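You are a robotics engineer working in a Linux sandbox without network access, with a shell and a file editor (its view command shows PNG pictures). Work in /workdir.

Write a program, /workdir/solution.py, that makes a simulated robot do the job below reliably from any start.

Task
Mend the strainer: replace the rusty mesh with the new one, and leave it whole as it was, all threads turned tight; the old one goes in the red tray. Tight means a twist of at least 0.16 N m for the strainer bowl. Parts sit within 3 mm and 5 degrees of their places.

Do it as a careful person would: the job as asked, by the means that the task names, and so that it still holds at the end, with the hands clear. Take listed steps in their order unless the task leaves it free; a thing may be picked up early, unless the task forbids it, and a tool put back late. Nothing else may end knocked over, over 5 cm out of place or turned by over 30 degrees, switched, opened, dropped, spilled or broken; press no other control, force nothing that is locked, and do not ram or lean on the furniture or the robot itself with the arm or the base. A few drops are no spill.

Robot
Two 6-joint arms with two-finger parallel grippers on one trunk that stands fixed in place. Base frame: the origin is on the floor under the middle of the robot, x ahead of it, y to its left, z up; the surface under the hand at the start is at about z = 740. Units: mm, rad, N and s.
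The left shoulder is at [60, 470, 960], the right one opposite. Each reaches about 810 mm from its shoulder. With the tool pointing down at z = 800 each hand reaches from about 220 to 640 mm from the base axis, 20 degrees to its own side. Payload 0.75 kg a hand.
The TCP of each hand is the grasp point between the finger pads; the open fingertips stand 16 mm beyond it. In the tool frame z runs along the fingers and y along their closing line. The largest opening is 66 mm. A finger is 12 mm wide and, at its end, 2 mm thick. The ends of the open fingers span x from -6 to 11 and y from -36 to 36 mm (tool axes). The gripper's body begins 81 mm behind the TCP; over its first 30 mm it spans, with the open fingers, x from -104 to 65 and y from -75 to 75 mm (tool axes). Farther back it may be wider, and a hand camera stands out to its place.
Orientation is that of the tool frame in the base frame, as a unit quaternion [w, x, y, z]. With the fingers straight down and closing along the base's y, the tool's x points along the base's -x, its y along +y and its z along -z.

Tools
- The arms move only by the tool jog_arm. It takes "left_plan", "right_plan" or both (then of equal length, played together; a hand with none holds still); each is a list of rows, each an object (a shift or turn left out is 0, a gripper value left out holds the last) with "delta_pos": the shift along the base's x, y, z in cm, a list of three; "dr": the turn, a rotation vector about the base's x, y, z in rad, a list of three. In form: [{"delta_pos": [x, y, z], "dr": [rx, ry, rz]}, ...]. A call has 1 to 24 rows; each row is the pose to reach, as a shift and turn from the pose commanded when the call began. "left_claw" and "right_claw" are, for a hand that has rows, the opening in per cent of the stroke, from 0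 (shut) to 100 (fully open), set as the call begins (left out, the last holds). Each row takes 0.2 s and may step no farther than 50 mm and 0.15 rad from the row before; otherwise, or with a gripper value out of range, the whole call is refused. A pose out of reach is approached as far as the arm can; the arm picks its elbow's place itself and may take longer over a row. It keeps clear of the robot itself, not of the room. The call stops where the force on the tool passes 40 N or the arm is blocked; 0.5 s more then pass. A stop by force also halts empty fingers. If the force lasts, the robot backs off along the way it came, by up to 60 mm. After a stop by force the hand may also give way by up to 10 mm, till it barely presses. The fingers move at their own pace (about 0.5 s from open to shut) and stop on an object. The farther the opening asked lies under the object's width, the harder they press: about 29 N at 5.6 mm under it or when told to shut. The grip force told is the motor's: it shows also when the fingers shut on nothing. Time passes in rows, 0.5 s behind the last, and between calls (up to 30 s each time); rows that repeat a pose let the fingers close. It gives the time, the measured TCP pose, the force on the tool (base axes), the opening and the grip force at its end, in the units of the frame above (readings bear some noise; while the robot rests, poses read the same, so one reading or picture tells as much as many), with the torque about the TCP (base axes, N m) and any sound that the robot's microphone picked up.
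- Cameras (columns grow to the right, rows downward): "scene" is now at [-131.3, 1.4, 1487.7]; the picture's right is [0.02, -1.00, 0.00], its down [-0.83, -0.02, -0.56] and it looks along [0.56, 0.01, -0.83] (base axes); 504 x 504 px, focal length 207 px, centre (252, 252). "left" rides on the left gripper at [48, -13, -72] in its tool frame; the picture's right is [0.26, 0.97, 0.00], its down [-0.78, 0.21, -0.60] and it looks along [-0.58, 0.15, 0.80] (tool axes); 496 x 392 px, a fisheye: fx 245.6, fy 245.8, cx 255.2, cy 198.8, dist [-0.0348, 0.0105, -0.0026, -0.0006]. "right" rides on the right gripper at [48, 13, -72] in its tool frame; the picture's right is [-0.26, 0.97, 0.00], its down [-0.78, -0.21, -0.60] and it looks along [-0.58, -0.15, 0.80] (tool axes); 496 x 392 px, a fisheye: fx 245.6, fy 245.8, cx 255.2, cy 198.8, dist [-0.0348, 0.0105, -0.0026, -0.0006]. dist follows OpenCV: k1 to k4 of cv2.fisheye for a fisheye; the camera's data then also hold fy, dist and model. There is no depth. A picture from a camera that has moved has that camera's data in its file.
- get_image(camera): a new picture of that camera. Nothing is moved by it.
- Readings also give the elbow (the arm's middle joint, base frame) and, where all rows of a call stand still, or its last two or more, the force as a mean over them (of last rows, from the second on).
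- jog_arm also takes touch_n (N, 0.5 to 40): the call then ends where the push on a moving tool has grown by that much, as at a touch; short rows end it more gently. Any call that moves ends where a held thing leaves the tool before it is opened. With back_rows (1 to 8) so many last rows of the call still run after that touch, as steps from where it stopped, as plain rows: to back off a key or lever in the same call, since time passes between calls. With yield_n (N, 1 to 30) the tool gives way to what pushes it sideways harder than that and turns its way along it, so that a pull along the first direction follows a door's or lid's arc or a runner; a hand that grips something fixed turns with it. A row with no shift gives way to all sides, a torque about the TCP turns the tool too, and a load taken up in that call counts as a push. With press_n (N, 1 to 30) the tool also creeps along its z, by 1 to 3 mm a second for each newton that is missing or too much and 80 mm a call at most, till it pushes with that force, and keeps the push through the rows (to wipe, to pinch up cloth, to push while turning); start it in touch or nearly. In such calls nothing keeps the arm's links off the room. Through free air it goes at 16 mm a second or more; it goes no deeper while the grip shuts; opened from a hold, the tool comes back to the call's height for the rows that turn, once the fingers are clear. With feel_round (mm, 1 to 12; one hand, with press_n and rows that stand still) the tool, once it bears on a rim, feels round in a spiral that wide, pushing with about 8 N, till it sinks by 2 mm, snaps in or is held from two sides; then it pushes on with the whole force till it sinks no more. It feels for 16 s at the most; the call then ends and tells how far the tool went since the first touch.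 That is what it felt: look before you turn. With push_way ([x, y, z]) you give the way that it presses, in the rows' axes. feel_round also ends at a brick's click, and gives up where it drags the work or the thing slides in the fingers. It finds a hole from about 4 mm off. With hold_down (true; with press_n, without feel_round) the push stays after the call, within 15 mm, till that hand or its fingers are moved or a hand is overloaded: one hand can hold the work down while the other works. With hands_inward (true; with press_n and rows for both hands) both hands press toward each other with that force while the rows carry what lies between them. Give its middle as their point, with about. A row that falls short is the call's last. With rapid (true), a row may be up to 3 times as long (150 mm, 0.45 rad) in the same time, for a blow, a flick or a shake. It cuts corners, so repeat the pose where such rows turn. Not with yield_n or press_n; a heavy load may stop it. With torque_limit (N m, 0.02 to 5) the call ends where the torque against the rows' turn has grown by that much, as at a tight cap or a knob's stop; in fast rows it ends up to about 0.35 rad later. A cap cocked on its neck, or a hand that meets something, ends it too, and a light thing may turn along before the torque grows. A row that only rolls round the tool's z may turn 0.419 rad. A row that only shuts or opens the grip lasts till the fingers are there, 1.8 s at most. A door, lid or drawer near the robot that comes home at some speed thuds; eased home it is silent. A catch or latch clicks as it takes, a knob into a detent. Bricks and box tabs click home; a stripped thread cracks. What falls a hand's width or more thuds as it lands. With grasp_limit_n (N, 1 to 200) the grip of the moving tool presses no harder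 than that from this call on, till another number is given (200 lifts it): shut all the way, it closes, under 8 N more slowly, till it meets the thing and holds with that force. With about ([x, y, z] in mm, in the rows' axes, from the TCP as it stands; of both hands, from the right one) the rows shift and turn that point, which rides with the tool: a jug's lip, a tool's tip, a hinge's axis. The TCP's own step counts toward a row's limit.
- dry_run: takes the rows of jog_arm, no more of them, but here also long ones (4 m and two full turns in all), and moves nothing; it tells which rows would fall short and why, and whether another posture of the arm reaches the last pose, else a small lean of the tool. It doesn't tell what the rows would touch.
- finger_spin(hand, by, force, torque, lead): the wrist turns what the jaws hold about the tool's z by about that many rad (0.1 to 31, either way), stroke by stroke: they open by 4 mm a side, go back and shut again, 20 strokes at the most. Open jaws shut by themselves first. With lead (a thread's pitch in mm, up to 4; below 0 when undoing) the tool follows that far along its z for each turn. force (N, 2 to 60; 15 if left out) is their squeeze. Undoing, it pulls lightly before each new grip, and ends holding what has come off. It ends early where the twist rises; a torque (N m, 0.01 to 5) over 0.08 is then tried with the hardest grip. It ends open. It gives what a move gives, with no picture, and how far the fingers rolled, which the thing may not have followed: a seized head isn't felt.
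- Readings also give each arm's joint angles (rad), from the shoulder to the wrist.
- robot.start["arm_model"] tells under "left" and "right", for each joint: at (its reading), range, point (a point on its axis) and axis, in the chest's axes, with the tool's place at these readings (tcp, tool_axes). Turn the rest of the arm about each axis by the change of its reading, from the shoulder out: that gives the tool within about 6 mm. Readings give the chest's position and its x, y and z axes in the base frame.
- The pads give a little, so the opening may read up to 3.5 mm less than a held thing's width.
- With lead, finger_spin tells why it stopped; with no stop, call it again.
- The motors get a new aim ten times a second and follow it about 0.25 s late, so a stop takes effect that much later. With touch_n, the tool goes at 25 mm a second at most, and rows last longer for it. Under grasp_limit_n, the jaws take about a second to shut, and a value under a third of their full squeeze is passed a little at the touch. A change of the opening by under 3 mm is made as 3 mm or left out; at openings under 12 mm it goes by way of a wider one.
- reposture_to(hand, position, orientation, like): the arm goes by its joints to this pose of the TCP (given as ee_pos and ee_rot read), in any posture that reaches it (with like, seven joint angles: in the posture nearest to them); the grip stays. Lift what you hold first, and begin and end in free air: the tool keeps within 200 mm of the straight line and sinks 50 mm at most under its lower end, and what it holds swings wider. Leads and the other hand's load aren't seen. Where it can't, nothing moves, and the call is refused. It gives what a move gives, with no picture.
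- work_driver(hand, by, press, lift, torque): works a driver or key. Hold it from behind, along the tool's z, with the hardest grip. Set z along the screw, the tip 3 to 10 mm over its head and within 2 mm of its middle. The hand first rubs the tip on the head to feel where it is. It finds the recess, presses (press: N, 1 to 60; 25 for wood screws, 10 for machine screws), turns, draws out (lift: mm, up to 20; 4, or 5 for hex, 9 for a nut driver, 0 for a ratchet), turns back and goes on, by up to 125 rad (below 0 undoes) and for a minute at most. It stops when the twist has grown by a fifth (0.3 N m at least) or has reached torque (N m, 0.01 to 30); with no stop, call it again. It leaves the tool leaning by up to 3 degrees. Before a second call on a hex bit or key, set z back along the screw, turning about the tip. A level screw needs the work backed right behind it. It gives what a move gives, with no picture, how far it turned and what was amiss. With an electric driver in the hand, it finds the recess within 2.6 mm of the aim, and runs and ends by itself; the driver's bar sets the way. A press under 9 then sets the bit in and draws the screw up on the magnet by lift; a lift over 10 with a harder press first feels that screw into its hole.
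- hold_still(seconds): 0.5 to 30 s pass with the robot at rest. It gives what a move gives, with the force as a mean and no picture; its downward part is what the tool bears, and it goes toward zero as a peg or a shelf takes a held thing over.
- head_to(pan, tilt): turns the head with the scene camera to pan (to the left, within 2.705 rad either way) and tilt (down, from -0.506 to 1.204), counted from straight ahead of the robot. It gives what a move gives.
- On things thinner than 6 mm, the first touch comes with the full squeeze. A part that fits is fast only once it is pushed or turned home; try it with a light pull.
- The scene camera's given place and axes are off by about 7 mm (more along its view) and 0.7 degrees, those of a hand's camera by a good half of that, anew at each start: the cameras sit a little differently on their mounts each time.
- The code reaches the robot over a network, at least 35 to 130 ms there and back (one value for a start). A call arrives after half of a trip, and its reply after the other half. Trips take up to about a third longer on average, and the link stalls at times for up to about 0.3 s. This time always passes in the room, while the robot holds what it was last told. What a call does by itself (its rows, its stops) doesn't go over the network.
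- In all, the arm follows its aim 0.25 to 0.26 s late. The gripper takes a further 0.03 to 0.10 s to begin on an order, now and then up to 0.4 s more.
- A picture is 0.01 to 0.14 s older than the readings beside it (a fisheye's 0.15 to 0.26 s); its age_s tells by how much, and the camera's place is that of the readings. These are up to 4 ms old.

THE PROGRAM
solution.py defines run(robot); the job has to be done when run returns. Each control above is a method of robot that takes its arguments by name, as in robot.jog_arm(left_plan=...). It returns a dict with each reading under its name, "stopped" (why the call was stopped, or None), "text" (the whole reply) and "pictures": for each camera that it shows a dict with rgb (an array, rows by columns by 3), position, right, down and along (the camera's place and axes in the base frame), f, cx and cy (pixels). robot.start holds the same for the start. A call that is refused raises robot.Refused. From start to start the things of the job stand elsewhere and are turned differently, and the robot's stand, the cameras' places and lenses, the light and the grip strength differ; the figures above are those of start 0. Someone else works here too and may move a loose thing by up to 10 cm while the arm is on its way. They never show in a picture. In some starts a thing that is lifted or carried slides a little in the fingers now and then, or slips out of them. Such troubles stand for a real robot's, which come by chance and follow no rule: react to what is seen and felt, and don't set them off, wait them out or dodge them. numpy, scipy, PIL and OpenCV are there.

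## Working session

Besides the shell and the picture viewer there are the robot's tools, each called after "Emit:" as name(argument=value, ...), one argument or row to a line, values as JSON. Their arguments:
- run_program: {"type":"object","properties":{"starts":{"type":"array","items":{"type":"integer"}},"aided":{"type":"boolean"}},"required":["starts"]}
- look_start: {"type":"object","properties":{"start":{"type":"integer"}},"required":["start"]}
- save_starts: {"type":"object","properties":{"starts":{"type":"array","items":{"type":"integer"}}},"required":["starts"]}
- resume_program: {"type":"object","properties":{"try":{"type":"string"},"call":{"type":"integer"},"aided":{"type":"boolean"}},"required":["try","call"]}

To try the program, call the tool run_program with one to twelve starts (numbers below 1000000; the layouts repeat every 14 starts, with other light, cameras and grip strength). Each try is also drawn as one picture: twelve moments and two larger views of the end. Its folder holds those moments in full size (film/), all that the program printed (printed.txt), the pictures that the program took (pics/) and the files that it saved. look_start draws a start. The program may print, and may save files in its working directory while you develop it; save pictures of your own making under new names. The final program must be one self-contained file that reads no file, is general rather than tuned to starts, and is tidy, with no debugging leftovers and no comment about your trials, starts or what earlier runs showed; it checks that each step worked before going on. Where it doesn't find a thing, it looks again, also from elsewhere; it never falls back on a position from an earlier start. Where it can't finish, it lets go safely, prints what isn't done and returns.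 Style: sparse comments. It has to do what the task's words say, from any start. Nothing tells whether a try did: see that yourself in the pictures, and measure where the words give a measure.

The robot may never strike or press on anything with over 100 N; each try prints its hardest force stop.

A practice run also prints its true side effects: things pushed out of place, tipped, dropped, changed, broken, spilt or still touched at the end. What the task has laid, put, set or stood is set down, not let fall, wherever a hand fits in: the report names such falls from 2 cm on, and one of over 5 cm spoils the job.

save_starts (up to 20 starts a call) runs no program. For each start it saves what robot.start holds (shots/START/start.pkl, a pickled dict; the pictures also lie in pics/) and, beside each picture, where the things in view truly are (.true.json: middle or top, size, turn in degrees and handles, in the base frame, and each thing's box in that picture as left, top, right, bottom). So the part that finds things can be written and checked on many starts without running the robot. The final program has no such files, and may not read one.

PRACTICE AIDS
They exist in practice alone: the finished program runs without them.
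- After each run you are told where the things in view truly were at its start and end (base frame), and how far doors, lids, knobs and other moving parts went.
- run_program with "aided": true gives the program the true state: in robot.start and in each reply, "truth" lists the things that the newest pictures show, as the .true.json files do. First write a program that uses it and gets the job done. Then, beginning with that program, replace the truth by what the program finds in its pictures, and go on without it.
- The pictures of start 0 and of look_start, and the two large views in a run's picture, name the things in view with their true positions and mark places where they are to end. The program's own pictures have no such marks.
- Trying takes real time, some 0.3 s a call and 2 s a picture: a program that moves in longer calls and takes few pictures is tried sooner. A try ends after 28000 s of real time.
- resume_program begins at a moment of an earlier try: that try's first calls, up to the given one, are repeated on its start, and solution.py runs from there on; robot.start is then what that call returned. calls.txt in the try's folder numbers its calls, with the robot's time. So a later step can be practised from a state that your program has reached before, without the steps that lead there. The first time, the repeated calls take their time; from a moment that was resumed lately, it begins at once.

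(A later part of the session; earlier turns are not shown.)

```bash
cd /workdir && cat src/10_geometry.py src/20_vision.py
```

```text
"""Mend the strainer: take it apart, swap the rusty mesh for the new one, rebuild it."""
import contextlib
import copy
import itertools
import math

import cv2
import numpy as np
from scipy.spatial.transform import Rotation

X, Y, Z = np.eye(3)
TABLE = 740.0


class Trouble(Exception):
    """A step did not work."""


class Stopped(Trouble):
    """A move ended early."""


def turn(vector):
    return Rotation.from_rotvec(vector).as_matrix()


def turn_of(R):
    return Rotation.from_matrix(R).as_rotvec()


def unit(v):
    return v / (np.linalg.norm(v, axis=-1, keepdims=True) + 1e-12)


def heading(yaw):
    return np.array([math.cos(yaw), math.sin(yaw), 0.0])


def bearing(v):
    return math.atan2(v[1], v[0])


def wrap(angle, period=2 * math.pi):
    return (angle + period / 2) % period - period / 2


def between(a, b):
    """The least turn that takes direction a to direction b, as a rotation vector."""
    axis = np.cross(a, b)
    return unit(axis) * math.atan2(np.linalg.norm(axis), a @ b)


def pose(p=(0, 0, 0), R=np.eye(3)):
    T = np.eye(4)
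    T[:3, :3], T[:3, 3] = R, p
    return T


def inverse(T):
    return pose(-T[:3, :3].T @ T[:3, 3], T[:3, :3].T)


def apply(T, points):
    return np.asarray(points, float) @ T[:3, :3].T + T[:3, 3]


def shifted(T, step):
    return pose(step) @ T


def attitude(yaw, tilt=0.0):
    """Tool axes: fingers down, then swung outward by tilt toward the heading yaw."""
    return turn(yaw * Z) @ turn(-tilt * Y) @ np.diag([-1.0, 1.0, -1.0])


def aligned(T, axis=Z):
    """T, turned the least way that lays its z along axis."""
    return pose(T[:3, 3], turn(between(T[:3, 2], axis)) @ T[:3, :3])


def flat(v):
    return math.hypot(v[0], v[1])


# ---------------------------------------------------------------- shapes and edge fitting

class Shape:
    """Edges and solids of a thing about its z axis.

    rims: (r, z); walls: (r, z0, z1), opaque drums; glass: clear drums;
    rings: closed polygons; boxes: (low corner, high corner), which only hide edges.
    """

    def __init__(self, rims=(), walls=(), glass=(), rings=(), boxes=()):
        self.rims, self.walls, self.glass = list(rims), list(walls), list(glass)
        self.rings, self.boxes = list(rings), list(boxes)
        lines = [self.circle(r, z) for r, z in self.rims]
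        lines += [self.line(a, b) for ring in self.rings
                  for a, b in zip(ring, np.roll(ring, 1, axis=0))]
        self.fixed = lines

    @staticmethod
    def circle(r, z):
        n = max(12, int(math.pi * r))
        a = np.arange(n) * 2 * math.pi / n
        return (np.c_[r * np.cos(a), r * np.sin(a), np.full(n, z)],
                np.c_[-np.sin(a), np.cos(a), np.zeros(n)] * 2 * math.pi * r / n)

    @staticmethod
    def line(a, b):
        a, b = np.array(a, float), np.array(b, float)
        n = max(2, int(np.linalg.norm(b - a) / 3))
        return a + np.outer((np.arange(n) + 0.5) / n, b - a), np.tile((b - a) / n, (n, 1))

    def carrying(self, other, height=0.0):
        up = height * Z
        return Shape(self.rims + [(r, z + height) for r, z in other.rims],
                     self.walls + [(r, a + height, b + height) for r, a, b in other.walls],
                     self.glass + [(r, a + height, b + height) for r, a, b in other.glass],
                     self.rings + [ring + up for ring in other.rings],
                     self.boxes + [(lo + up, hi + up) for lo, hi in other.boxes])

    def edges(self, eye):
        """Edge points that show from eye, and the step along the edge at each."""
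        lines = list(self.fixed)
        for r, z0, z1 in self.walls + self.glass:
            if flat(eye) > r * 1.05:
                for side in (-1, 1):
                    foot = r * heading(bearing(eye) + side * math.acos(r / flat(eye)))
                    lines.append(self.line(foot + z0 * Z, foot + z1 * Z))
        points, steps = (np.concatenate(part) for part in zip(*lines))
        seen = ~self.hides(eye, points, -0.3)
        return points[seen], steps[seen]

    def hides(self, eye, points, margin):
        d = points - eye
        d = np.where(np.abs(d) < 1e-9, 1e-9, d)
        hidden = np.zeros(len(points), bool)
        a, b = (d[:, :2] ** 2).sum(1), d[:, :2] @ eye[:2]
        for r, z0, z1 in self.walls:
            disc = b * b - a * (eye[:2] @ eye[:2] - (r + margin) ** 2)
            root = np.sqrt(np.maximum(disc, 0))
            u, v = (z0 - margin - eye[2]) / d[:, 2], (z1 + margin - eye[2]) / d[:, 2]
            enter = np.maximum(np.maximum((-b - root) / a, np.minimum(u, v)), 0)
            leave = np.minimum(np.minimum((-b + root) / a, np.maximum(u, v)), 1)
            hidden |= (disc > 0) & (leave > enter)
        for lo, hi in self.boxes:
            u, v = (lo - margin - eye) / d, (hi + margin - eye) / d
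            enter = np.maximum(np.minimum(u, v).max(1), 0)
            hidden |= np.minimum(np.maximum(u, v).min(1), 1) > enter
        return hidden


class View:
    """A picture with its camera's pose."""

    BINS = 12

    def __init__(self, picture, T=None):
        self.lens = picture
        self.rgb = cv2.GaussianBlur(np.asarray(picture["rgb"], np.float32), (0, 0), 0.7)
        self.size = np.array(self.rgb.shape[1::-1])
        self.T = self.given(picture) if T is None else T
        self.open = np.ones(self.rgb.shape[:2], np.uint8)
        if "dist" in picture:
            v, u = np.indices(self.open.shape)
            self.open[np.hypot(u - picture["cx"], v - picture["cy"]) > 1.02 * picture["f"]] = 0
        self.open[:3] = self.open[-3:] = self.open[:, :3] = self.open[:, -3:] = 0
        self._response, self._tints = None, {}

    @staticmethod
    def given(picture):
        u, _, v = np.linalg.svd(np.array([picture[k] for k in ("right", "down", "along")]).T)
        return pose(picture["position"], u @ v)

    def within(self, frame):
        view = copy.copy(self)
        view.T = inverse(frame) @ self.T
        return view

    def of(self, thing):
        """The view in which to look for a thing: for a mesh, with its holes filled in."""
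        if thing.shape is not TUBE:
            return self
        view = copy.copy(self)
        view.rgb, view._response = cv2.morphologyEx(self.rgb, cv2.MORPH_CLOSE, np.ones((5, 5))), None
        return view

    @property
    def eye(self):
        return self.T[:3, 3]

    def stretch(self, angle):
        k, a2 = self.lens["dist"], angle * angle
        return 1 + a2 * (k[0] + a2 * (k[1] + a2 * (k[2] + a2 * k[3])))

    def project(self, points):
        q = (points - self.eye) @ self.T[:3, :3]
        if "dist" in self.lens:
            r = np.hypot(q[..., 0], q[..., 1]) + 1e-9
            angle = np.minimum(np.arctan2(r, q[..., 2]), 1.6)
            scale = angle * self.stretch(angle) / r
        else:
            scale = 1 / np.maximum(q[..., 2], 1e-3)
        lens = self.lens
        return (q[..., :2] * scale[..., None] * [lens["f"], lens.get("fy", lens["f"])]
                + [lens["cx"], lens["cy"]])

    def ray(self, uv):
        lens = self.lens
        xy = (np.asarray(uv, float) - [lens["cx"], lens["cy"]]) / [lens["f"], lens.get("fy", lens["f"])]
        r = np.linalg.norm(xy, axis=-1, keepdims=True) + 1e-9
        angle = np.arctan(r)
        if "dist" in lens:
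            for _ in range(8):
                angle = r / self.stretch(angle)
        return np.concatenate([np.sin(angle) * xy / r, np.cos(angle)], -1) @ self.T[:3, :3].T

    def on_level(self, uv, z):
        d = self.ray(uv)
        return self.eye + d * (z - self.eye[2]) / np.minimum(d[..., 2:], -1e-3)

    def pixel(self, uv):
        q = np.clip(np.rint(uv), 0, self.size - 1).astype(int)
        return q[..., 1], q[..., 0]

    def shows(self, uv):
        return self.open[self.pixel(uv)] > 0

    def colour(self, uv):
        uv = np.asarray(uv, np.float32)
        return cv2.remap(self.rgb, uv[..., 0], uv[..., 1], cv2.INTER_LINEAR,
                         borderMode=cv2.BORDER_REPLICATE)

    def outline(self, shape, T, blockers=()):
        """Model points of the visible edges, their pixels, normals and weights."""
        points, steps = shape.edges(apply(inverse(T), self.eye))
        world = apply(T, points)
        uv = self.project(world)
        along = (self.project(apply(T, points + 0.05 * steps)) - uv) / 0.05
        seen = self.shows(uv)
        for other, at in blockers:
            back = inverse(at)
            seen &= ~other.hides(apply(back, self.eye), apply(back, world), 1.0)
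        weight = np.minimum(np.linalg.norm(along, axis=1) / 4, 1.5)
        return points[seen], uv[seen], (unit(along)[:, ::-1] * [-1, 1])[seen], weight[seen]

    def crossings(self, uv, normal, span, keep=4):
        """The clearest edges across each normal: their offsets and strengths (0 to 1)."""
        s = np.arange(-span - 1.5, span + 1.6, 0.5)
        across = uv[:, None] + s[None, :, None] * normal[:, None]
        tangent = (normal[:, ::-1] * [-1, 1])[:, None]
        profile = sum(self.colour(across + k * tangent) for k in (-1.5, 0, 1.5)) / 3
        slope = np.linalg.norm(profile[:, 2:] - profile[:, :-2], axis=2)
        a, b, c = slope[:, :-2], slope[:, 1:-1], slope[:, 2:]
        floor = 2.5 + 0.03 * profile[:, 2:-2].mean(2)
        strength = np.where((b > a) & (b >= c), b ** 3 / (b ** 3 + floor ** 3), 0)
        offset = s[2:-2] + np.clip(0.25 * (a - c) / np.minimum(a - 2 * b + c, -1e-6), -0.5, 0.5)
        best = np.argsort(-strength, axis=1)[:, :keep]
        return np.take_along_axis(offset, best, 1), np.take_along_axis(strength, best, 1)

    def response(self):
        """For each edge direction, a smooth map of how well the picture shows such an edge."""
        if self._response is None:
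            gx, gy = (cv2.Sobel(self.rgb, cv2.CV_32F, dx, 1 - dx) / 8 for dx in (1, 0))
            xx, xy, yy = (cv2.GaussianBlur((a * b).sum(2), (0, 0), 0.8)
                          for a, b in ((gx, gx), (gx, gy), (gy, gy)))
            energy = xx + yy
            norm = energy + 0.5 * cv2.GaussianBlur(energy, (0, 0), 3) + (2.5 + 0.03 * self.rgb.mean(2)) ** 2
            maps = []
            for k in range(self.BINS):
                c, s = math.cos(k * 2 * math.pi / self.BINS), math.sin(k * 2 * math.pi / self.BINS)
                aligned = np.maximum(((xx - yy) * c + 2 * xy * s) / (energy + 1e-6), 0)
                maps.append(cv2.GaussianBlur(aligned ** 2 * energy / norm * self.open, (0, 0), 1.0))
            self._response = np.array(maps)
        return self._response

    def slide(self, uv, normal, weight, shifts):
        """Edge support for an outline at each of several pixel shifts."""
        bins = np.rint(np.arctan2(normal[:, 1], normal[:, 0]) * self.BINS / math.pi).astype(int)
        rows, cols = self.pixel(uv[None] + shifts[:, None])
        return self.response()[bins % self.BINS, rows, cols] @ weight / (weight.sum() + 5)

    def tint(self, thing):
        if thing.tint not in self._tints:
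            mask = (thing.tint(self.rgb) * self.open).astype(np.float32)
            self._tints[thing.tint] = cv2.GaussianBlur(mask, (0, 0), 0.6)
        return self._tints[thing.tint]

    def tinted(self, tint, marks, shifts):
        """How well the better half of the marks fall on the tint, at each pixel shift."""
        values = tint[self.pixel(self.project(marks)[None] + shifts[:, None])]
        return np.sort(values, 1)[:, len(marks) // 2:].mean(1)


class Fit:
    """score: the share of the outline that lies on edges; weakest: that share in the worst direction."""

    def __init__(self, T, score, weakest=0.0):
        self.T, self.score, self.weakest = T, score, weakest

    @property
    def p(self):
        return self.T[:3, 3]

    @property
    def axis(self):
        return self.T[:3, 2]


def refine(view, shape, T, spread, prior=None, blockers=(), blur=3.0):
    """Draw a shape's pose onto the picture's edges.

    spread: how far the pose may stray from the prior, as three turns about the
    shape's own axes and three shifts along the world's.
    """
    prior = T if prior is None else prior
    stiff = 1 / np.asarray(spread, float) ** 2
    for sigma in [s for s in (5.0, 3.0, 2.0, 1.3, 0.9, 0.7) if s <= blur]:
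        points, uv, normal, weight = view.outline(shape, T, blockers)
        if len(points) < 8:
            return Fit(T, 0.0)
        offset, strength = view.crossings(uv, normal, math.ceil(3 * sigma))
        world = apply(T, points)
        moves = [np.cross(T[:3, k], world - T[:3, 3]) for k in range(3)] + list(np.eye(3))
        J = np.stack([((view.project(world + 1e-3 * m) - uv) * normal).sum(1) / 1e-3 for m in moves], 1)
        strayed = np.r_[turn_of(prior[:3, :3].T @ T[:3, :3]), T[:3, 3] - prior[:3, 3]]
        step = np.zeros(6)
        for _ in range(4):
            like = strength * np.exp(-0.5 * ((offset - (J @ step)[:, None]) / sigma) ** 2)
            share = like / (like.sum(1, keepdims=True) + 0.25) * weight[:, None] / (1 + sigma) ** 2
            step = np.linalg.solve(J.T @ (J * share.sum(1)[:, None]) + np.diag(stiff),
                                   J.T @ (share * offset).sum(1) - stiff * strayed)
        T = pose(T[:3, 3] + step[3:], T[:3, :3] @ turn(step[:3]))
    support = weight * (strength * np.exp(-0.5 * (offset - (J @ step)[:, None]) ** 2)).max(1)
    shares = np.linalg.solve((normal.T * weight) @ normal + 2.5 * np.eye(2), (normal.T * support) @ normal)
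    return Fit(T, support.sum() / (weight.sum() + 5), np.linalg.eigvals(shares).real.min())


def pixel_grid(radius, step):
    a = np.arange(-(radius // step), radius // step + 1) * step
    grid = np.stack(np.meshgrid(a, a), -1).reshape(-1, 2)
    return grid[np.hypot(*grid.T) <= radius]


def sweep(view, thing, guesses, radius, blockers=(), tint=None, keep=4):
    """The likeliest poses within radius (mm, level) of the guesses, by sliding their outlines."""
    found = []
    for T in guesses:
        _, uv, normal, weight = view.outline(thing.shape, T, blockers)
        if len(uv) < 8:
            continue
        marks = apply(T, thing.marks)
        anchor = marks.mean(0)
        scale = view.lens["f"] / np.linalg.norm(anchor - view.eye)
        shifts = pixel_grid(radius * scale + 2, 2 if radius * scale > 12 else 1)
        thin = slice(None, None, 1 + len(uv) // 160)
        support = view.slide(uv[thin], normal[thin], weight[thin], shifts)
        if tint is not None:
            support = support * view.tinted(tint, marks, shifts)
        for _ in range(3 if len(guesses) < 20 else 1):
            k = support.argmax()
            moved = view.on_level(view.project(anchor) + shifts[k], anchor[2]) - anchor
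            found.append((support[k], shifted(T, moved)))
            support = np.where(np.hypot(*(shifts - shifts[k]).T) < 5, -1, support)
    found.sort(key=lambda f: -f[0])
    best = []
    for _, T in found:
        if len(best) < keep and all(np.linalg.norm(T[:3, 3] - B[:3, 3]) > 3
                                    or np.abs(T[:3, :3] - B[:3, :3]).max() > 0.12 for B in best):
            best.append(T)
    return best


def polish(view, thing, guesses, spread, blockers=()):
    fits = [refine(view, thing.shape, T, spread, blockers=blockers, blur=5) for T in guesses]
    if not fits:
        return Fit(np.eye(4), 0.0)
    best = max(fits, key=lambda fit: fit.score)
    return refine(view, thing.shape, best.T, spread, blockers=blockers, blur=2)


def track(view, thing, T, radius=8.0, blockers=(), lean=0.05):
    """A thing's pose, where it is known to within about radius."""
    guesses = [shifted(T @ pose(R=turn(yaw * Z)), dz * Z)
               for yaw in thing.turns for dz in ((-10, 0, 10) if radius > 25 else (0,))]
    spread = [lean, lean, thing.spin, 10, 10, 8]
    return polish(view, thing, sweep(view, thing, guesses, radius, blockers, keep=3 + len(thing.turns)), spread, blockers)


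def revisit(view, thing, T, radii, blockers=(), lean=0.02):
    """The pose of a thing last seen at T; it counts as moved only where the picture shows that clearly."""
    spread = [lean, lean, min(thing.spin, 0.05), 2, 2, 2.5]
    fit = max((refine(view, thing.shape, T, spread, blockers=blockers, blur=blur) for blur in (2, 5)),
              key=lambda fit: fit.score)
    for radius in radii:
        moved = track(view, thing, T, radius, blockers, lean)
        if moved.weakest > fit.weakest + 0.06 and moved.score > fit.score:
            fit = moved
        if fit.score > 0.6:
            break
    return fit


def search(view, thing, allowed, blockers=()):
    """A thing's pose at any allowed place on the table, in any way that it can rest."""
    tint = view.tint(thing)
    pixels = np.argwhere(tint > 0.5)[:, ::-1]
    guesses = []
    for rest in thing.rests:
        anchor = apply(rest, thing.marks.mean(0))
        cells = np.unique(np.rint(view.on_level(pixels, anchor[2])[:, :2] / 40), axis=0) * 40
        guesses += [shifted(rest, np.r_[cell - anchor[:2], 0]) for cell in cells[allowed(cells)]]
    fits = [polish(view, thing, [T], [0.04, 0.04, thing.spin, 10, 10, 6] if abs(T[2, 2]) > 0.9 else
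                   [0.2, 0.02, thing.spin, 10, 10, 6], blockers)
            for T in sweep(view, thing, guesses, 30, blockers, tint, keep=10)]
    for fit in fits:
        fit.score = fit.weakest * likeness(view, thing, fit.T) * allowed(apply(fit.T, [thing.height / 2 * Z])[:, :2])[0]
    return max(fits, key=lambda fit: fit.score, default=Fit(np.eye(4), 0.0))


def likeness(view, thing, T):
    """From 0 to 1: the thing is well in view at T, has its tint, and stands out by it."""
    uv = view.project(apply(T, thing.shape.edges(apply(inverse(T), view.eye))[0]))
    hull = cv2.convexHull(uv.astype(np.float32))[:, 0]
    around = hull + 5 * unit(hull - hull.mean(0))
    outside = 0 if thing.tint is anything else view.tint(thing)[view.pixel(around)].mean()
    inside = view.tinted(view.tint(thing), apply(T, thing.marks), np.zeros((1, 2)))[0]
    return min(1, 0.3 + inside) * min(1, 1.15 - outside) * min(1, 0.25 + view.shows(uv).mean())


def blue(rgb):
    r, g, b = cv2.split(rgb)
    return (b > 1.7 * r + 5) & (b > 1.2 * g)


def red(rgb):
    r, g, b = cv2.split(rgb)
    return (r > 1.55 * g + 8) & (g < 1.3 * b + 8)


def red_speck(rgb):
    _, labels, stats, _ = cv2.connectedComponentsWithStats(red(rgb).astype(np.uint8))
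    return stats[labels, cv2.CC_STAT_AREA] < 1800


def anything(rgb):
    return np.ones(rgb.shape[:2], bool)


class Ground:
    """A map of where the table is bare: the smooth, warm or green areas round things that stand on it.

    room: each cell's distance from what is not bare; depth: from what stands at the back.
    """

    CELL, SIZE = 5.0, (136, 280)
    CORNER = np.array([170.0, -700.0, TABLE])

    def __init__(self, view, drums):
        self.points = self.CORNER + self.CELL * np.indices((*self.SIZE, 1))[..., 0].transpose(1, 2, 0)
        shade = np.log(view.colour(view.project(self.points)) + 15)
        slope = np.hypot(*(cv2.Sobel(shade, cv2.CV_32F, dx, 1 - dx) / 8 for dx in (1, 0))).max(2)
        gap = np.min([np.linalg.norm(self.points - place, axis=2) - radius for place, radius in drums], 0)
        near = (gap > 10) & (gap < 110)
        blueness = shade[..., 2] - shade[..., :2].max(2)
        light = shade.max(2)
        plain = ((slope < 0.07) & (blueness < np.percentile(blueness[near], 65) + 0.09)
                 & (light > np.percentile(light[near], 65) - 0.7) & (gap > -20))
        plain = cv2.morphologyEx(plain.astype(np.uint8), cv2.MORPH_OPEN, np.ones((3, 3)))
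        count, labels = cv2.connectedComponents(plain, connectivity=4)
        wanted = np.bincount(labels[near & (plain > 0)], minlength=count) > 150
        bare = cv2.morphologyEx(wanted[labels].astype(np.uint8), cv2.MORPH_CLOSE, np.ones((7, 7)))
        before = cv2.morphologyEx(np.maximum.accumulate(bare[::-1])[::-1].copy(), cv2.MORPH_CLOSE, np.ones((1, 41)))
        self.room = self.CELL * cv2.distanceTransform(np.pad(bare, 1), cv2.DIST_L2, 5)[1:-1, 1:-1]
        self.depth = self.CELL * cv2.distanceTransform(before, cv2.DIST_L2, 5)
        self.front = self.points[bare > 0, 0].min(initial=400)


# ---------------------------------------------------------------- the fingers in the picture

def finger_corners(width, side):
    """Tool-frame corners of a finger's outline: root, the tip's two ends, the back."""
    corners = np.array([[-23.35, 5.68, -45], [-2.06, 0, 16], [8.17, 0.14, 16], [13.02, 12.57, -10]])
    return (corners + [0, width / 2, 0]) * [1, side, 1]


def mask_fingers(view, tool, width):
    for side in (-1, 1):
        root, low, high, back = finger_corners(width, side)
        chain = [low + 1.6 * (root - low), low, high, high + 2.6 * (back - high),
                 np.array([10, side * (width / 2 + 70), -70]), low + 1.6 * (root - low)]
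        border = np.concatenate([np.linspace(a, b, 8) for a, b in zip(chain, chain[1:])])
        polygon = [np.rint(view.project(apply(tool, border))).astype(np.int32)]
        cv2.fillPoly(view.open, polygon, 0)
        cv2.polylines(view.open, polygon, True, 0, 4)


def find_mount(pictures, nominal, width):
    """The camera's true pose in the tool frame, from the outline of the fingers."""
    points, steps = [], []
    for side in (-1, 1):
        root, low, high, back = finger_corners(width, side)
        for a, b, start, end, n in ((high, low, 0.2, 0.8, 8), (low, root, 0.04, 1, 24), (back, high, 0, 0.95, 16)):
            points.append(a + np.outer(np.linspace(start, end, n), b - a))
            steps.append(np.tile(side * unit(b - a), (n, 1)))
    points, steps = np.concatenate(points), np.concatenate(steps)
    view = View(pictures[0], nominal)
    view.rgb = np.mean([View(p).rgb.max(2) for p in pictures], 0)

    def outline():
        uv = view.project(points)
        return uv, unit(view.project(points + 0.1 * steps) - uv)[:, ::-1] * [-1, 1]

    normal = outline()[1]
    a = np.arange(-12, 12.1, 1.5)
    grid = np.stack(np.meshgrid(a, a, a), -1).reshape(-1, 3)
    uv = view.project(points[None] - grid[:, None])
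    contrast = np.log((view.colour(uv + 3 * normal) + 10) / (view.colour(uv - 3 * normal) + 10))
    view.T = shifted(nominal, grid[np.clip(contrast, -0.6, 0.6).mean(1).argmax()])
    stiff = 0.5 / np.array([0.005] * 3 + [4.0] * 3) ** 2
    for span in (8, 6, 4, 3, 2, 2):
        uv, normal = outline()
        s = np.arange(-span - 0.5, span + 0.6, 0.5)
        profile = view.colour(uv[:, None] + s[None, :, None] * normal[:, None])
        rise = np.maximum(profile[:, 2:] - profile[:, :-2], 0)
        peak = (rise / (profile[:, :-2] + 10)).argmax(1)
        rise = rise ** 3 * (np.abs(np.arange(rise.shape[1]) - peak[:, None]) <= 4) + 1e-9
        offset = rise @ s[1:-1] / rise.sum(1)
        moves = [np.cross(points - view.eye, axis) for axis in np.eye(3)] + list(-np.eye(3))
        J = np.stack([((view.project(points + 1e-3 * m) - uv) * normal).sum(1) / 1e-3 for m in moves], 1)
        w = (rise.max(1) > 500) / (1 + (offset / (0.3 * span)) ** 2)
        strayed = np.r_[turn_of(view.T[:3, :3] @ nominal[:3, :3].T), view.eye - nominal[:3, 3]]
        step = np.linalg.solve(J.T @ (J * w[:, None]) + np.diag(stiff), J.T @ (w * offset) - stiff * strayed)
        view.T = pose(view.eye + step[3:], turn(step[:3]) @ view.T[:3, :3])
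    return view.T, w.mean()
```

```bash
cd /workdir && cat src/30_shapes.py src/40_arm.py
```

```text
# ---------------------------------------------------------------- the things (mm, from each one's foot)

def rectangle(a, b, z, x=0.0):
    return np.array([[x + a, b, z], [x - a, b, z], [x - a, -b, z], [x + a, -b, z]], float)


def octagon(r, z):
    return np.array([r * heading(k * math.pi / 4) + z * Z for k in range(8)])


def box(low, high):
    return np.array(low, float), np.array(high, float)


def on_axis(z0, z1):
    return np.outer(np.linspace(z0, z1, 8), Z)


def standing(period=0.0):
    """Poses upright on the table, through one period of the thing's turn."""
    return [pose(TABLE * Z, turn(yaw * Z)) for yaw in np.arange(0, period + 0.01, 0.2)]


def upended(height):
    return [pose((TABLE + height) * Z, turn(math.pi * X))]


def lying(radius, pitch=0.0, period=2 * math.pi):
    """Poses on its side, with the thing's x pointing up."""
    return [pose((TABLE + radius) * Z, turn(yaw * Z) @ turn((pitch - math.pi / 2) * Y))
            for yaw in np.arange(0, period, math.pi / 8)]


class Thing:
    """marks: points that show its tint; rests: the ways in which it can rest on the table."""

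    def __init__(self, name, shape, tint, marks, rests, radius, height, turns=(0.0,), spin=1e-3):
        self.name, self.shape, self.tint, self.marks, self.rests = name, shape, tint, marks, rests
        self.radius, self.height, self.turns, self.spin = radius, height, turns, spin
        self.T = None


class Part(Thing):
    """A part of the strainer.

    seat, loose, entry, clear: its foot's height on the head when home, when only set on,
    where it begins to fit, and when free.
    level: that height now, while it is on the head.
    hold: the height on it that the fingertips reach down to; width: its width there.
    waist: the height and width at which it is taken when it has fallen over.
    """

    def __init__(self, *thing, seat, loose, entry, clear, hold, width, waist, snaps=False, **options):
        super().__init__(*thing, **options)
        self.seat, self.loose, self.entry, self.clear = seat, loose, entry, clear
        self.level, self.hold, self.width, self.waist, self.snaps = seat, hold, width, waist, snaps
        self.lying_pitch = math.acos(self.rests[-1][2, 2])
        self.lost = self.stuck = False

    @property
    def upright(self):
        return self.T[2, 2] > 0.9

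    @property
    def span(self):
        return self.width if self.upright else self.waist[1]

    @property
    def middle(self):
        return apply(self.T, self.height / 2 * Z)


PLATE, SEAT = 16.0, 58.0
BODY = Shape(rims=[(31, SEAT), (31, 24.5)], walls=[(31, 24.5, SEAT)],
             rings=[rectangle(84.6, 59.5, PLATE), rectangle(85, 60, 0),
                    rectangle(6.1, 21, 51, 46.7), rectangle(6.1, 21, 51, -46.7)],
             boxes=[box((-84.6, -59.5, 0), (84.6, 59.5, PLATE)), box((-58, -9, 28), (58, 9, 46)),
                    box((56, -13, 24), (75, 13, 50)), box((-75, -13, 24), (-56, 13, 50)),
                    box((40.6, -21, 0), (52.8, 21, 51)), box((-52.8, -21, 0), (-40.6, 21, 51))])
BARE = BODY.carrying(Shape(rims=[(20.8, SEAT), (20.1, 67), (11, 68.3), (3.96, 119)],
                           walls=[(11, SEAT, 68.3), (3.96, 68.3, 119)], glass=[(20.1, SEAT, 67)]))
TUBE = Shape(rims=[(15, 52.3), (11.55, 52.3), (15, 0)], walls=[(14.4, 0, 52.3)])
HAT = Shape(rims=[(15.05, 4.2), (15.05, 0), (4.2, 0), (8.7, 4.2), (8.3, 17)],
            walls=[(15.05, 0, 4.2), (8.7, 4.2, 16)])
JAR = Shape(rims=[(25, 74.3), (25, 12), (25, 0)], walls=[(15, 79.4, 93), (22.5, 0.5, 73)], glass=[(25, 0, 74.3)],
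            rings=[octagon(16.3, 93), octagon(16.3, 79.4)])
SLEEVE = Shape(rims=[(29, 0), (29, 97.5), (27, 101), (10.4, 101), (10.3, 116)],
               walls=[(29, 0, 97.5), (10.4, 101, 115)], boxes=[box((-19, -19, 90), (19, 19, 101))])
DISH = Shape(rings=[rectangle(65, 55, 30), rectangle(61, 51, 30)])


def mesh(name):
    return Part(name, TUBE, anything, on_axis(10, 52), standing() + lying(15, period=math.pi), 15, 52.3,
                seat=SEAT, loose=SEAT, entry=68.3, clear=119, hold=34, width=28.8, waist=(38, 28.8))


def keeper():
    return Part("keeper", HAT, red_speck, on_axis(3, 14), standing() + upended(17) + lying(13.5, -0.47), 15, 17,
                seat=110.3, loose=111.3, entry=119, clear=119, hold=8.5, width=16.8, waist=(2, 29), snaps=True)


def bowl():
    return Part("bowl", JAR, anything, on_axis(10, 90), standing(0.7) + lying(25), 25, 93, turns=(-0.26, 0, 0.26),
                spin=0.15, seat=SEAT, loose=64.5, entry=67, clear=128, hold=50, width=48.8, waist=(54, 48.8))


def cover():
    return Part("cover", SLEEVE, blue, np.r_[on_axis(20, 95), octagon(18, 101)], standing() + lying(29), 29, 116,
                seat=SEAT, loose=59, entry=132.3, clear=151, hold=106, width=20.4, waist=(111, 20.4), snaps=True)


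def tray():
    return Thing("tray", DISH, red, np.r_[rectangle(45, 35, 18), rectangle(25, 20, 18)], standing(math.pi),
                 85, 30, spin=0.15)


def head(stack):
    """The head as it looks with these parts on it."""
    shape, top, tint, marks = BARE, 119, anything, on_axis(30, 90)
    for part in stack:
        top = max(top, part.level + part.height)
        if part.shape is SLEEVE:
            shape, tint, marks = BODY.carrying(SLEEVE, part.level), blue, part.marks + SEAT * Z
        elif part.shape is JAR:
            shape = BODY.carrying(Shape(JAR.rims[:1], JAR.walls, JAR.glass), part.level)
        else:
            shape = shape.carrying(part.shape, part.level)
    return Thing("head", shape, tint, marks, standing(math.pi), 104, top, spin=0.1)


# ---------------------------------------------------------------- the arms

TIP = np.array([3.0, 0, 16])
HAND = np.array([[x, y, z] for x in np.linspace(-104, 65, 8) for y in np.linspace(-75, 75, 7) for z in (-81, -111)]
                + [[70, y, -60] for y in (-30, 0, 30)] + [[x, y, -170] for x in (-45, 45) for y in (-45, 0, 45)])
FINGERS = np.array([[x, side * y, z] for side in (-1, 1) for x, y, z in ((3, 30, 16), (12, 42, -10), (-23, 45, -45))])
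SHUT = np.array([[x, side * y, z] for side in (-1, 1) for x, y, z in ((12, 13, -10), (-23, 20, -45))])


class Link:
    """The robot, with its newest readings and the sounds heard since they were last cleared."""

    def __init__(self, robot):
        self.robot, self.readings, self.sounds = robot, dict(robot.start), ""

    def call(self, name, **arguments):
        try:
            reply = getattr(self.robot, name)(**arguments)
        except self.robot.Refused as refusal:
            raise Trouble(f"{name} was refused: {refusal}") from None
        self.readings.update(reply)
        self.sounds += str(reply.get("heard") or "")
        return reply

    def picture(self, camera):
        return self.call("get_image", camera=camera)["pictures"][camera]


class Arm:
    """One arm, moved in joint terms so that the play in its joints can be led."""

    JOINTS = [0, 1, 3, 4, 5, 6]
    PLAY = np.array([2.4, 11.3, 6.8, 2.6, 2.8, 1.7]) * 1e-3
    STIFFNESS = np.array([230, 230, 230, 150, 150, 9]) * 1e3
    SAG = 4.4e-5
    STROKE = 66.0

    def __init__(self, link, side):
        self.link, self.side = link, side
        start = link.readings
        model = start["arm_model"][side]
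        chest = np.array(start["chest position"], float)
        self.home = np.array(model["at"])[self.JOINTS]
        self.limits = np.array(model["range"])[self.JOINTS]
        self.pivots = np.array(model["point"])[self.JOINTS] + chest
        self.axes = unit(np.array(model["axis"], float)[self.JOINTS])
        u, _, v = np.linalg.svd(np.array(model["tool_axes"]).T)
        self.home_tool = pose(np.array(model["tcp"]) + chest, u @ v)
        along = self.home_tool[:3, 2]
        self.axes[5], self.pivots[5] = np.sign(self.axes[5] @ along) * along, self.home_tool[:3, 3]
        self.shoulder = self.pivots[1]
        self.hand_length = np.linalg.norm(self.home_tool[:3, 3] - self.pivots[4])
        self.upper = np.linalg.norm(self.pivots[2] - self.pivots[1])
        self.fore = np.linalg.norm(self.pivots[4] - self.pivots[2])
        self.bias, self.offset = np.zeros(6), np.zeros(3)
        self.aim = self.hung(self.q)
        self.held = self.grasp = self.span = None
        self.mount = inverse(self.reading()) @ View.given(start["pictures"][side])

    def forward(self, q):
        T, axes, pivots = np.eye(4), [], []
        for axis, pivot, R in zip(self.axes, self.pivots, turn(self.axes * (q - self.home)[:, None])):
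            axes.append(T[:3, :3] @ axis)
            pivots.append(apply(T, pivot))
            T = T @ pose(pivot - R @ pivot, R)
        T = T @ self.home_tool
        return T, np.r_[np.cross(axes, T[:3, 3] - np.array(pivots)).T, np.array(axes).T]

    def solve(self, goal, q):
        """Joint angles near q for a tool pose, or None."""
        scale = np.array([1, 1, 1, 200, 200, 200.0])
        for _ in range(30):
            T, J = self.forward(q)
            miss = np.r_[goal[:3, 3] - T[:3, 3], turn_of(goal[:3, :3] @ T[:3, :3].T)] * scale
            if np.abs(miss).max() < 0.02:
                return q
            J = J * scale[:, None]
            step = np.linalg.solve(J.T @ J + 4 * np.eye(6), J.T @ miss)
            q = q + step / max(1, np.abs(step).max() / 0.4)
        return None

    def reading(self):
        w, x, y, z = self.link.readings[self.side + "_ee_rot"]
        return pose(self.link.readings[self.side + "_ee_pos"], Rotation.from_quat([x, y, z, w]).as_matrix())

    @property
    def q(self):
        coarse = np.array(self.link.readings[self.side + "_joint angles"])[self.JOINTS]
        fine = self.solve(self.reading(), coarse)
        return coarse if fine is None else fine

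    def tool_at(self, q):
        return shifted(self.forward(q + self.bias)[0], self.offset)

    @property
    def tool(self):
        return self.tool_at(self.q)

    @property
    def width(self):
        return self.link.readings[self.side + "_grip_width"]

    def outward(self, p):
        return bearing(p - self.shoulder)

    def wrist(self, T):
        """The wrist's place from the shoulder."""
        return T[:3, 3] - self.hand_length * T[:3, 2] - self.offset - self.shoulder

    def slack(self, T):
        """How much farther the wrist could be from the shoulder."""
        bend = self.limits[2, 0] + self.bias[2]
        return math.hypot(self.upper + self.fore * math.cos(bend), self.fore * math.sin(bend)) - np.linalg.norm(self.wrist(T))

    def comfort(self, T):
        """1 where the arm is not stretched, straight at the wrist or at its own stand; below 0 where it cannot work."""
        wrist = self.wrist(T)
        far = np.linalg.norm(wrist)
        opening = math.acos(np.clip((far ** 2 + self.fore ** 2 - self.upper ** 2) / (2 * far * self.fore), -1, 1))
        pitch = math.atan2(wrist[2], flat(wrist)) - opening
        bend = np.linalg.norm(between(math.cos(pitch) * heading(bearing(wrist)) + math.sin(pitch) * Z, T[:3, 2]))
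        body = apply(T, HAND)
        ahead = (body[:, 0] - np.interp(body[:, 2], [825, 865], [168, 140])).min()
        return min(1.0, (self.slack(T) - 8) / 20, (bend - 0.15) / 0.25, (1.95 - bend) / 0.2, (far - 170) / 40, ahead / 20)

    def in_reach(self, T):
        """T, drawn toward the shoulder if it is too far."""
        while self.slack(T) < 10 and flat(self.wrist(T)) > 100:
            T = shifted(T, -3 * heading(bearing(self.wrist(T))))
        return T

    def calibrate(self, sightings):
        """Fit the joints' errors to sightings (joint readings, pose in the camera) of one upright thing."""
        spread = np.array([0.015, 0.02, 0.025, 0.045, 0.03, 0.03, 6, 6, 12, 1e3, 1e3])
        weights = np.array([1, 1, 1, 100, 100])
        x = np.zeros(11)
        for _ in range(4):
            rows, misses = [np.diag(1 / spread)], [-x / spread]
            for q, seen in sightings:
                T, J = self.forward(q + x[:6])
                thing = T @ self.mount @ seen
                point, axis = apply(thing, 100 * Z), thing[:3, 2]
                row = np.zeros((5, 11))
                row[:3, :6] = J[:3] + np.cross(J[3:].T, point - T[:3, 3]).T
                row[3:, :6] = np.cross(J[3:].T, axis).T[:2]
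                row[:3, 6:9], row[:2, 9:] = np.eye(3), -np.eye(2)
                rows.append(row * weights[:, None])
                misses.append(np.r_[np.r_[x[9:], TABLE + 100] - point - x[6:9], -axis[:2]] * weights)
            x += np.linalg.lstsq(np.concatenate(rows), np.concatenate(misses), rcond=None)[0]
        self.bias, self.offset = x[:6], x[6:9]
        return np.abs(misses[1:]).max()

    def route(self, goals, step=30.0):
        """Joint readings along straight lines through the goals; None if out of reach or the wrist would flip."""
        q = self.q + self.bias
        T, path = self.forward(q)[0], []
        for goal in goals:
            goal = shifted(goal, -self.offset)
            shift, twist = goal[:3, 3] - T[:3, 3], turn_of(goal[:3, :3] @ T[:3, :3].T)
            n = max(1, math.ceil(np.linalg.norm(shift) / step), math.ceil(np.linalg.norm(twist) / 0.1))
            for k in range(1, n + 1):
                q = self.solve(pose(T[:3, 3] + shift * k / n, turn(twist * k / n) @ T[:3, :3]), q)
                if q is None or q[4] < 0.1 or np.any(np.clip(q - self.bias, *self.limits.T) != q - self.bias):
                    return None
                path.append(q - self.bias)
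            T = goal
        return path

    def hung(self, q):
        """The aim at which the joints hang at q, amid their play."""
        return q + np.array([0, self.SAG * self.forward(q)[1][2, 1], 0, 0, 0, 0])

    def send(self, aims, **options):
        """Command a series of joint aims."""
        rows = [self.forward(self.aim)[0]]
        for T in (self.forward(aim)[0] for aim in aims):
            last = rows[-1]
            shift, twist = T[:3, 3] - last[:3, 3], turn_of(T[:3, :3] @ last[:3, :3].T)
            rolls = np.linalg.norm(shift) < 1e-3 and np.linalg.norm(np.cross(twist, T[:3, 2])) < 1e-4
            n = max(1, math.ceil(np.linalg.norm(shift) / 48),
                    math.ceil(np.linalg.norm(twist) / (0.41 if rolls else 0.14)))
            rows += [pose(last[:3, 3] + shift * k / n, turn(twist * k / n) @ last[:3, :3]) for k in range(1, n + 1)]
        for first in range(0, len(rows) - 1, 24):
            base = rows[first]
            plan = [{"delta_pos": ((T[:3, 3] - base[:3, 3]) / 10).tolist(),
                     "dr": turn_of(T[:3, :3] @ base[:3, :3].T).tolist()} for T in rows[first + 1:first + 25]]
            reply = self.link.call("jog_arm", **{self.side + "_plan": plan}, **options)
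            if reply["stopped"]:
                self.aim = (self.q + self.hung(self.q)) / 2
                raise Stopped(f"the {self.side} arm was stopped: {reply['stopped']}")
            if "out of reach" in reply["text"]:
                self.aim = self.hung(self.q)
                if np.linalg.norm((self.forward(self.aim)[0] - rows[-1])[:3, 3]) > 20:
                    raise Stopped(f"the {self.side} arm fell short")
                return
        self.aim = aims[-1]

    def follow(self, path, free=True):
        """Run through joint readings, each joint led by its play in the way it has to go.

        After a move in free air, what is missed corrects the aim.
        """
        q = self.q
        moving = np.abs(np.array(path) - q).max(0) > 7e-4
        path = [np.where(moving, goal, q) for goal in path]
        last = path[-1] - (path[-2] if len(path) > 1 else q)
        if np.abs(last).max() > 0.02:
            path[-1:] = [path[-1] - 0.35 * last, path[-1] - 0.08 * last, path[-1]]
        lead, aims = self.aim - self.hung(q), []
        for goal in path:
            way = np.clip((goal - q) / 3e-4, -1, 1)
            new = np.clip(lead + np.abs(way) * (np.sign(way) * self.PLAY - lead), -self.PLAY, self.PLAY)
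            if not aims and np.abs(new - lead).max() > 0.006:
                aims.append(self.hung(q) + new)
            q, lead = goal, new
            aims.append(self.hung(q) + lead)
        self.send(aims + aims[-1:] * 2)
        if free:
            miss = np.clip(q - self.q, -0.025, 0.025)
            self.aim = self.aim - miss + 0.5 * np.clip(miss, -0.005, 0.005)

    def move(self, *goals, step=12.0, free=True):
        path = self.route(goals, step)
        if path is None:
            raise Trouble(f"the {self.side} arm cannot reach {np.round(goals[-1][:3, 3])}")
        self.follow(path, free)

    def miss(self, goal, point=(0, 0, 0)):
        return apply(goal, point) - apply(self.tool, point)

    def relax(self):
        """Aim at where the joints are, so that they push neither way."""
        self.send([self.hung(self.q)])

    def push(self, force):
        """Bear on what the hand touches with this force, and no more to the sides than need be."""
        q = self.q
        torque = self.forward(q)[1][:3].T @ force
        aim = self.hung(q) + torque / self.STIFFNESS + self.PLAY * np.clip(torque / 300, -1, 1)
        self.send([aim] * 3)

    def roll(self, by, pace=0.4, **options):
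        """Turn the hand about its own axis; gives the twist that then works against it."""
        n = max(1, math.ceil(abs(by) / pace))
        self.send([self.aim + np.eye(6)[5] * by * k / n for k in range(1, n + 1)], **options)
        return math.copysign(1, by) * self.link.readings[self.side + "_moment"][2]

    def grip(self, width):
        claw = float(np.clip(100 * width / self.STROKE, 0, 100))
        self.link.call("jog_arm", **{self.side + "_plan": [{}, {}], self.side + "_claw": claw})

    def close_on(self, span):
        """Shut the fingers; True if they meet something that wide."""
        self.relax()
        self.grip(0)
        self.span = span
        note("gripped", self.width)
        return self.holds

    @property
    def holds(self):
        return abs(self.width - self.span) < 4

    def view(self, picture, q):
        view = View(picture, self.tool_at(q) @ self.mount)
        mask_fingers(view, self.tool_at(q), self.width)
        return view

    def look(self):
        return self.view(self.link.picture(self.side), self.q)
```

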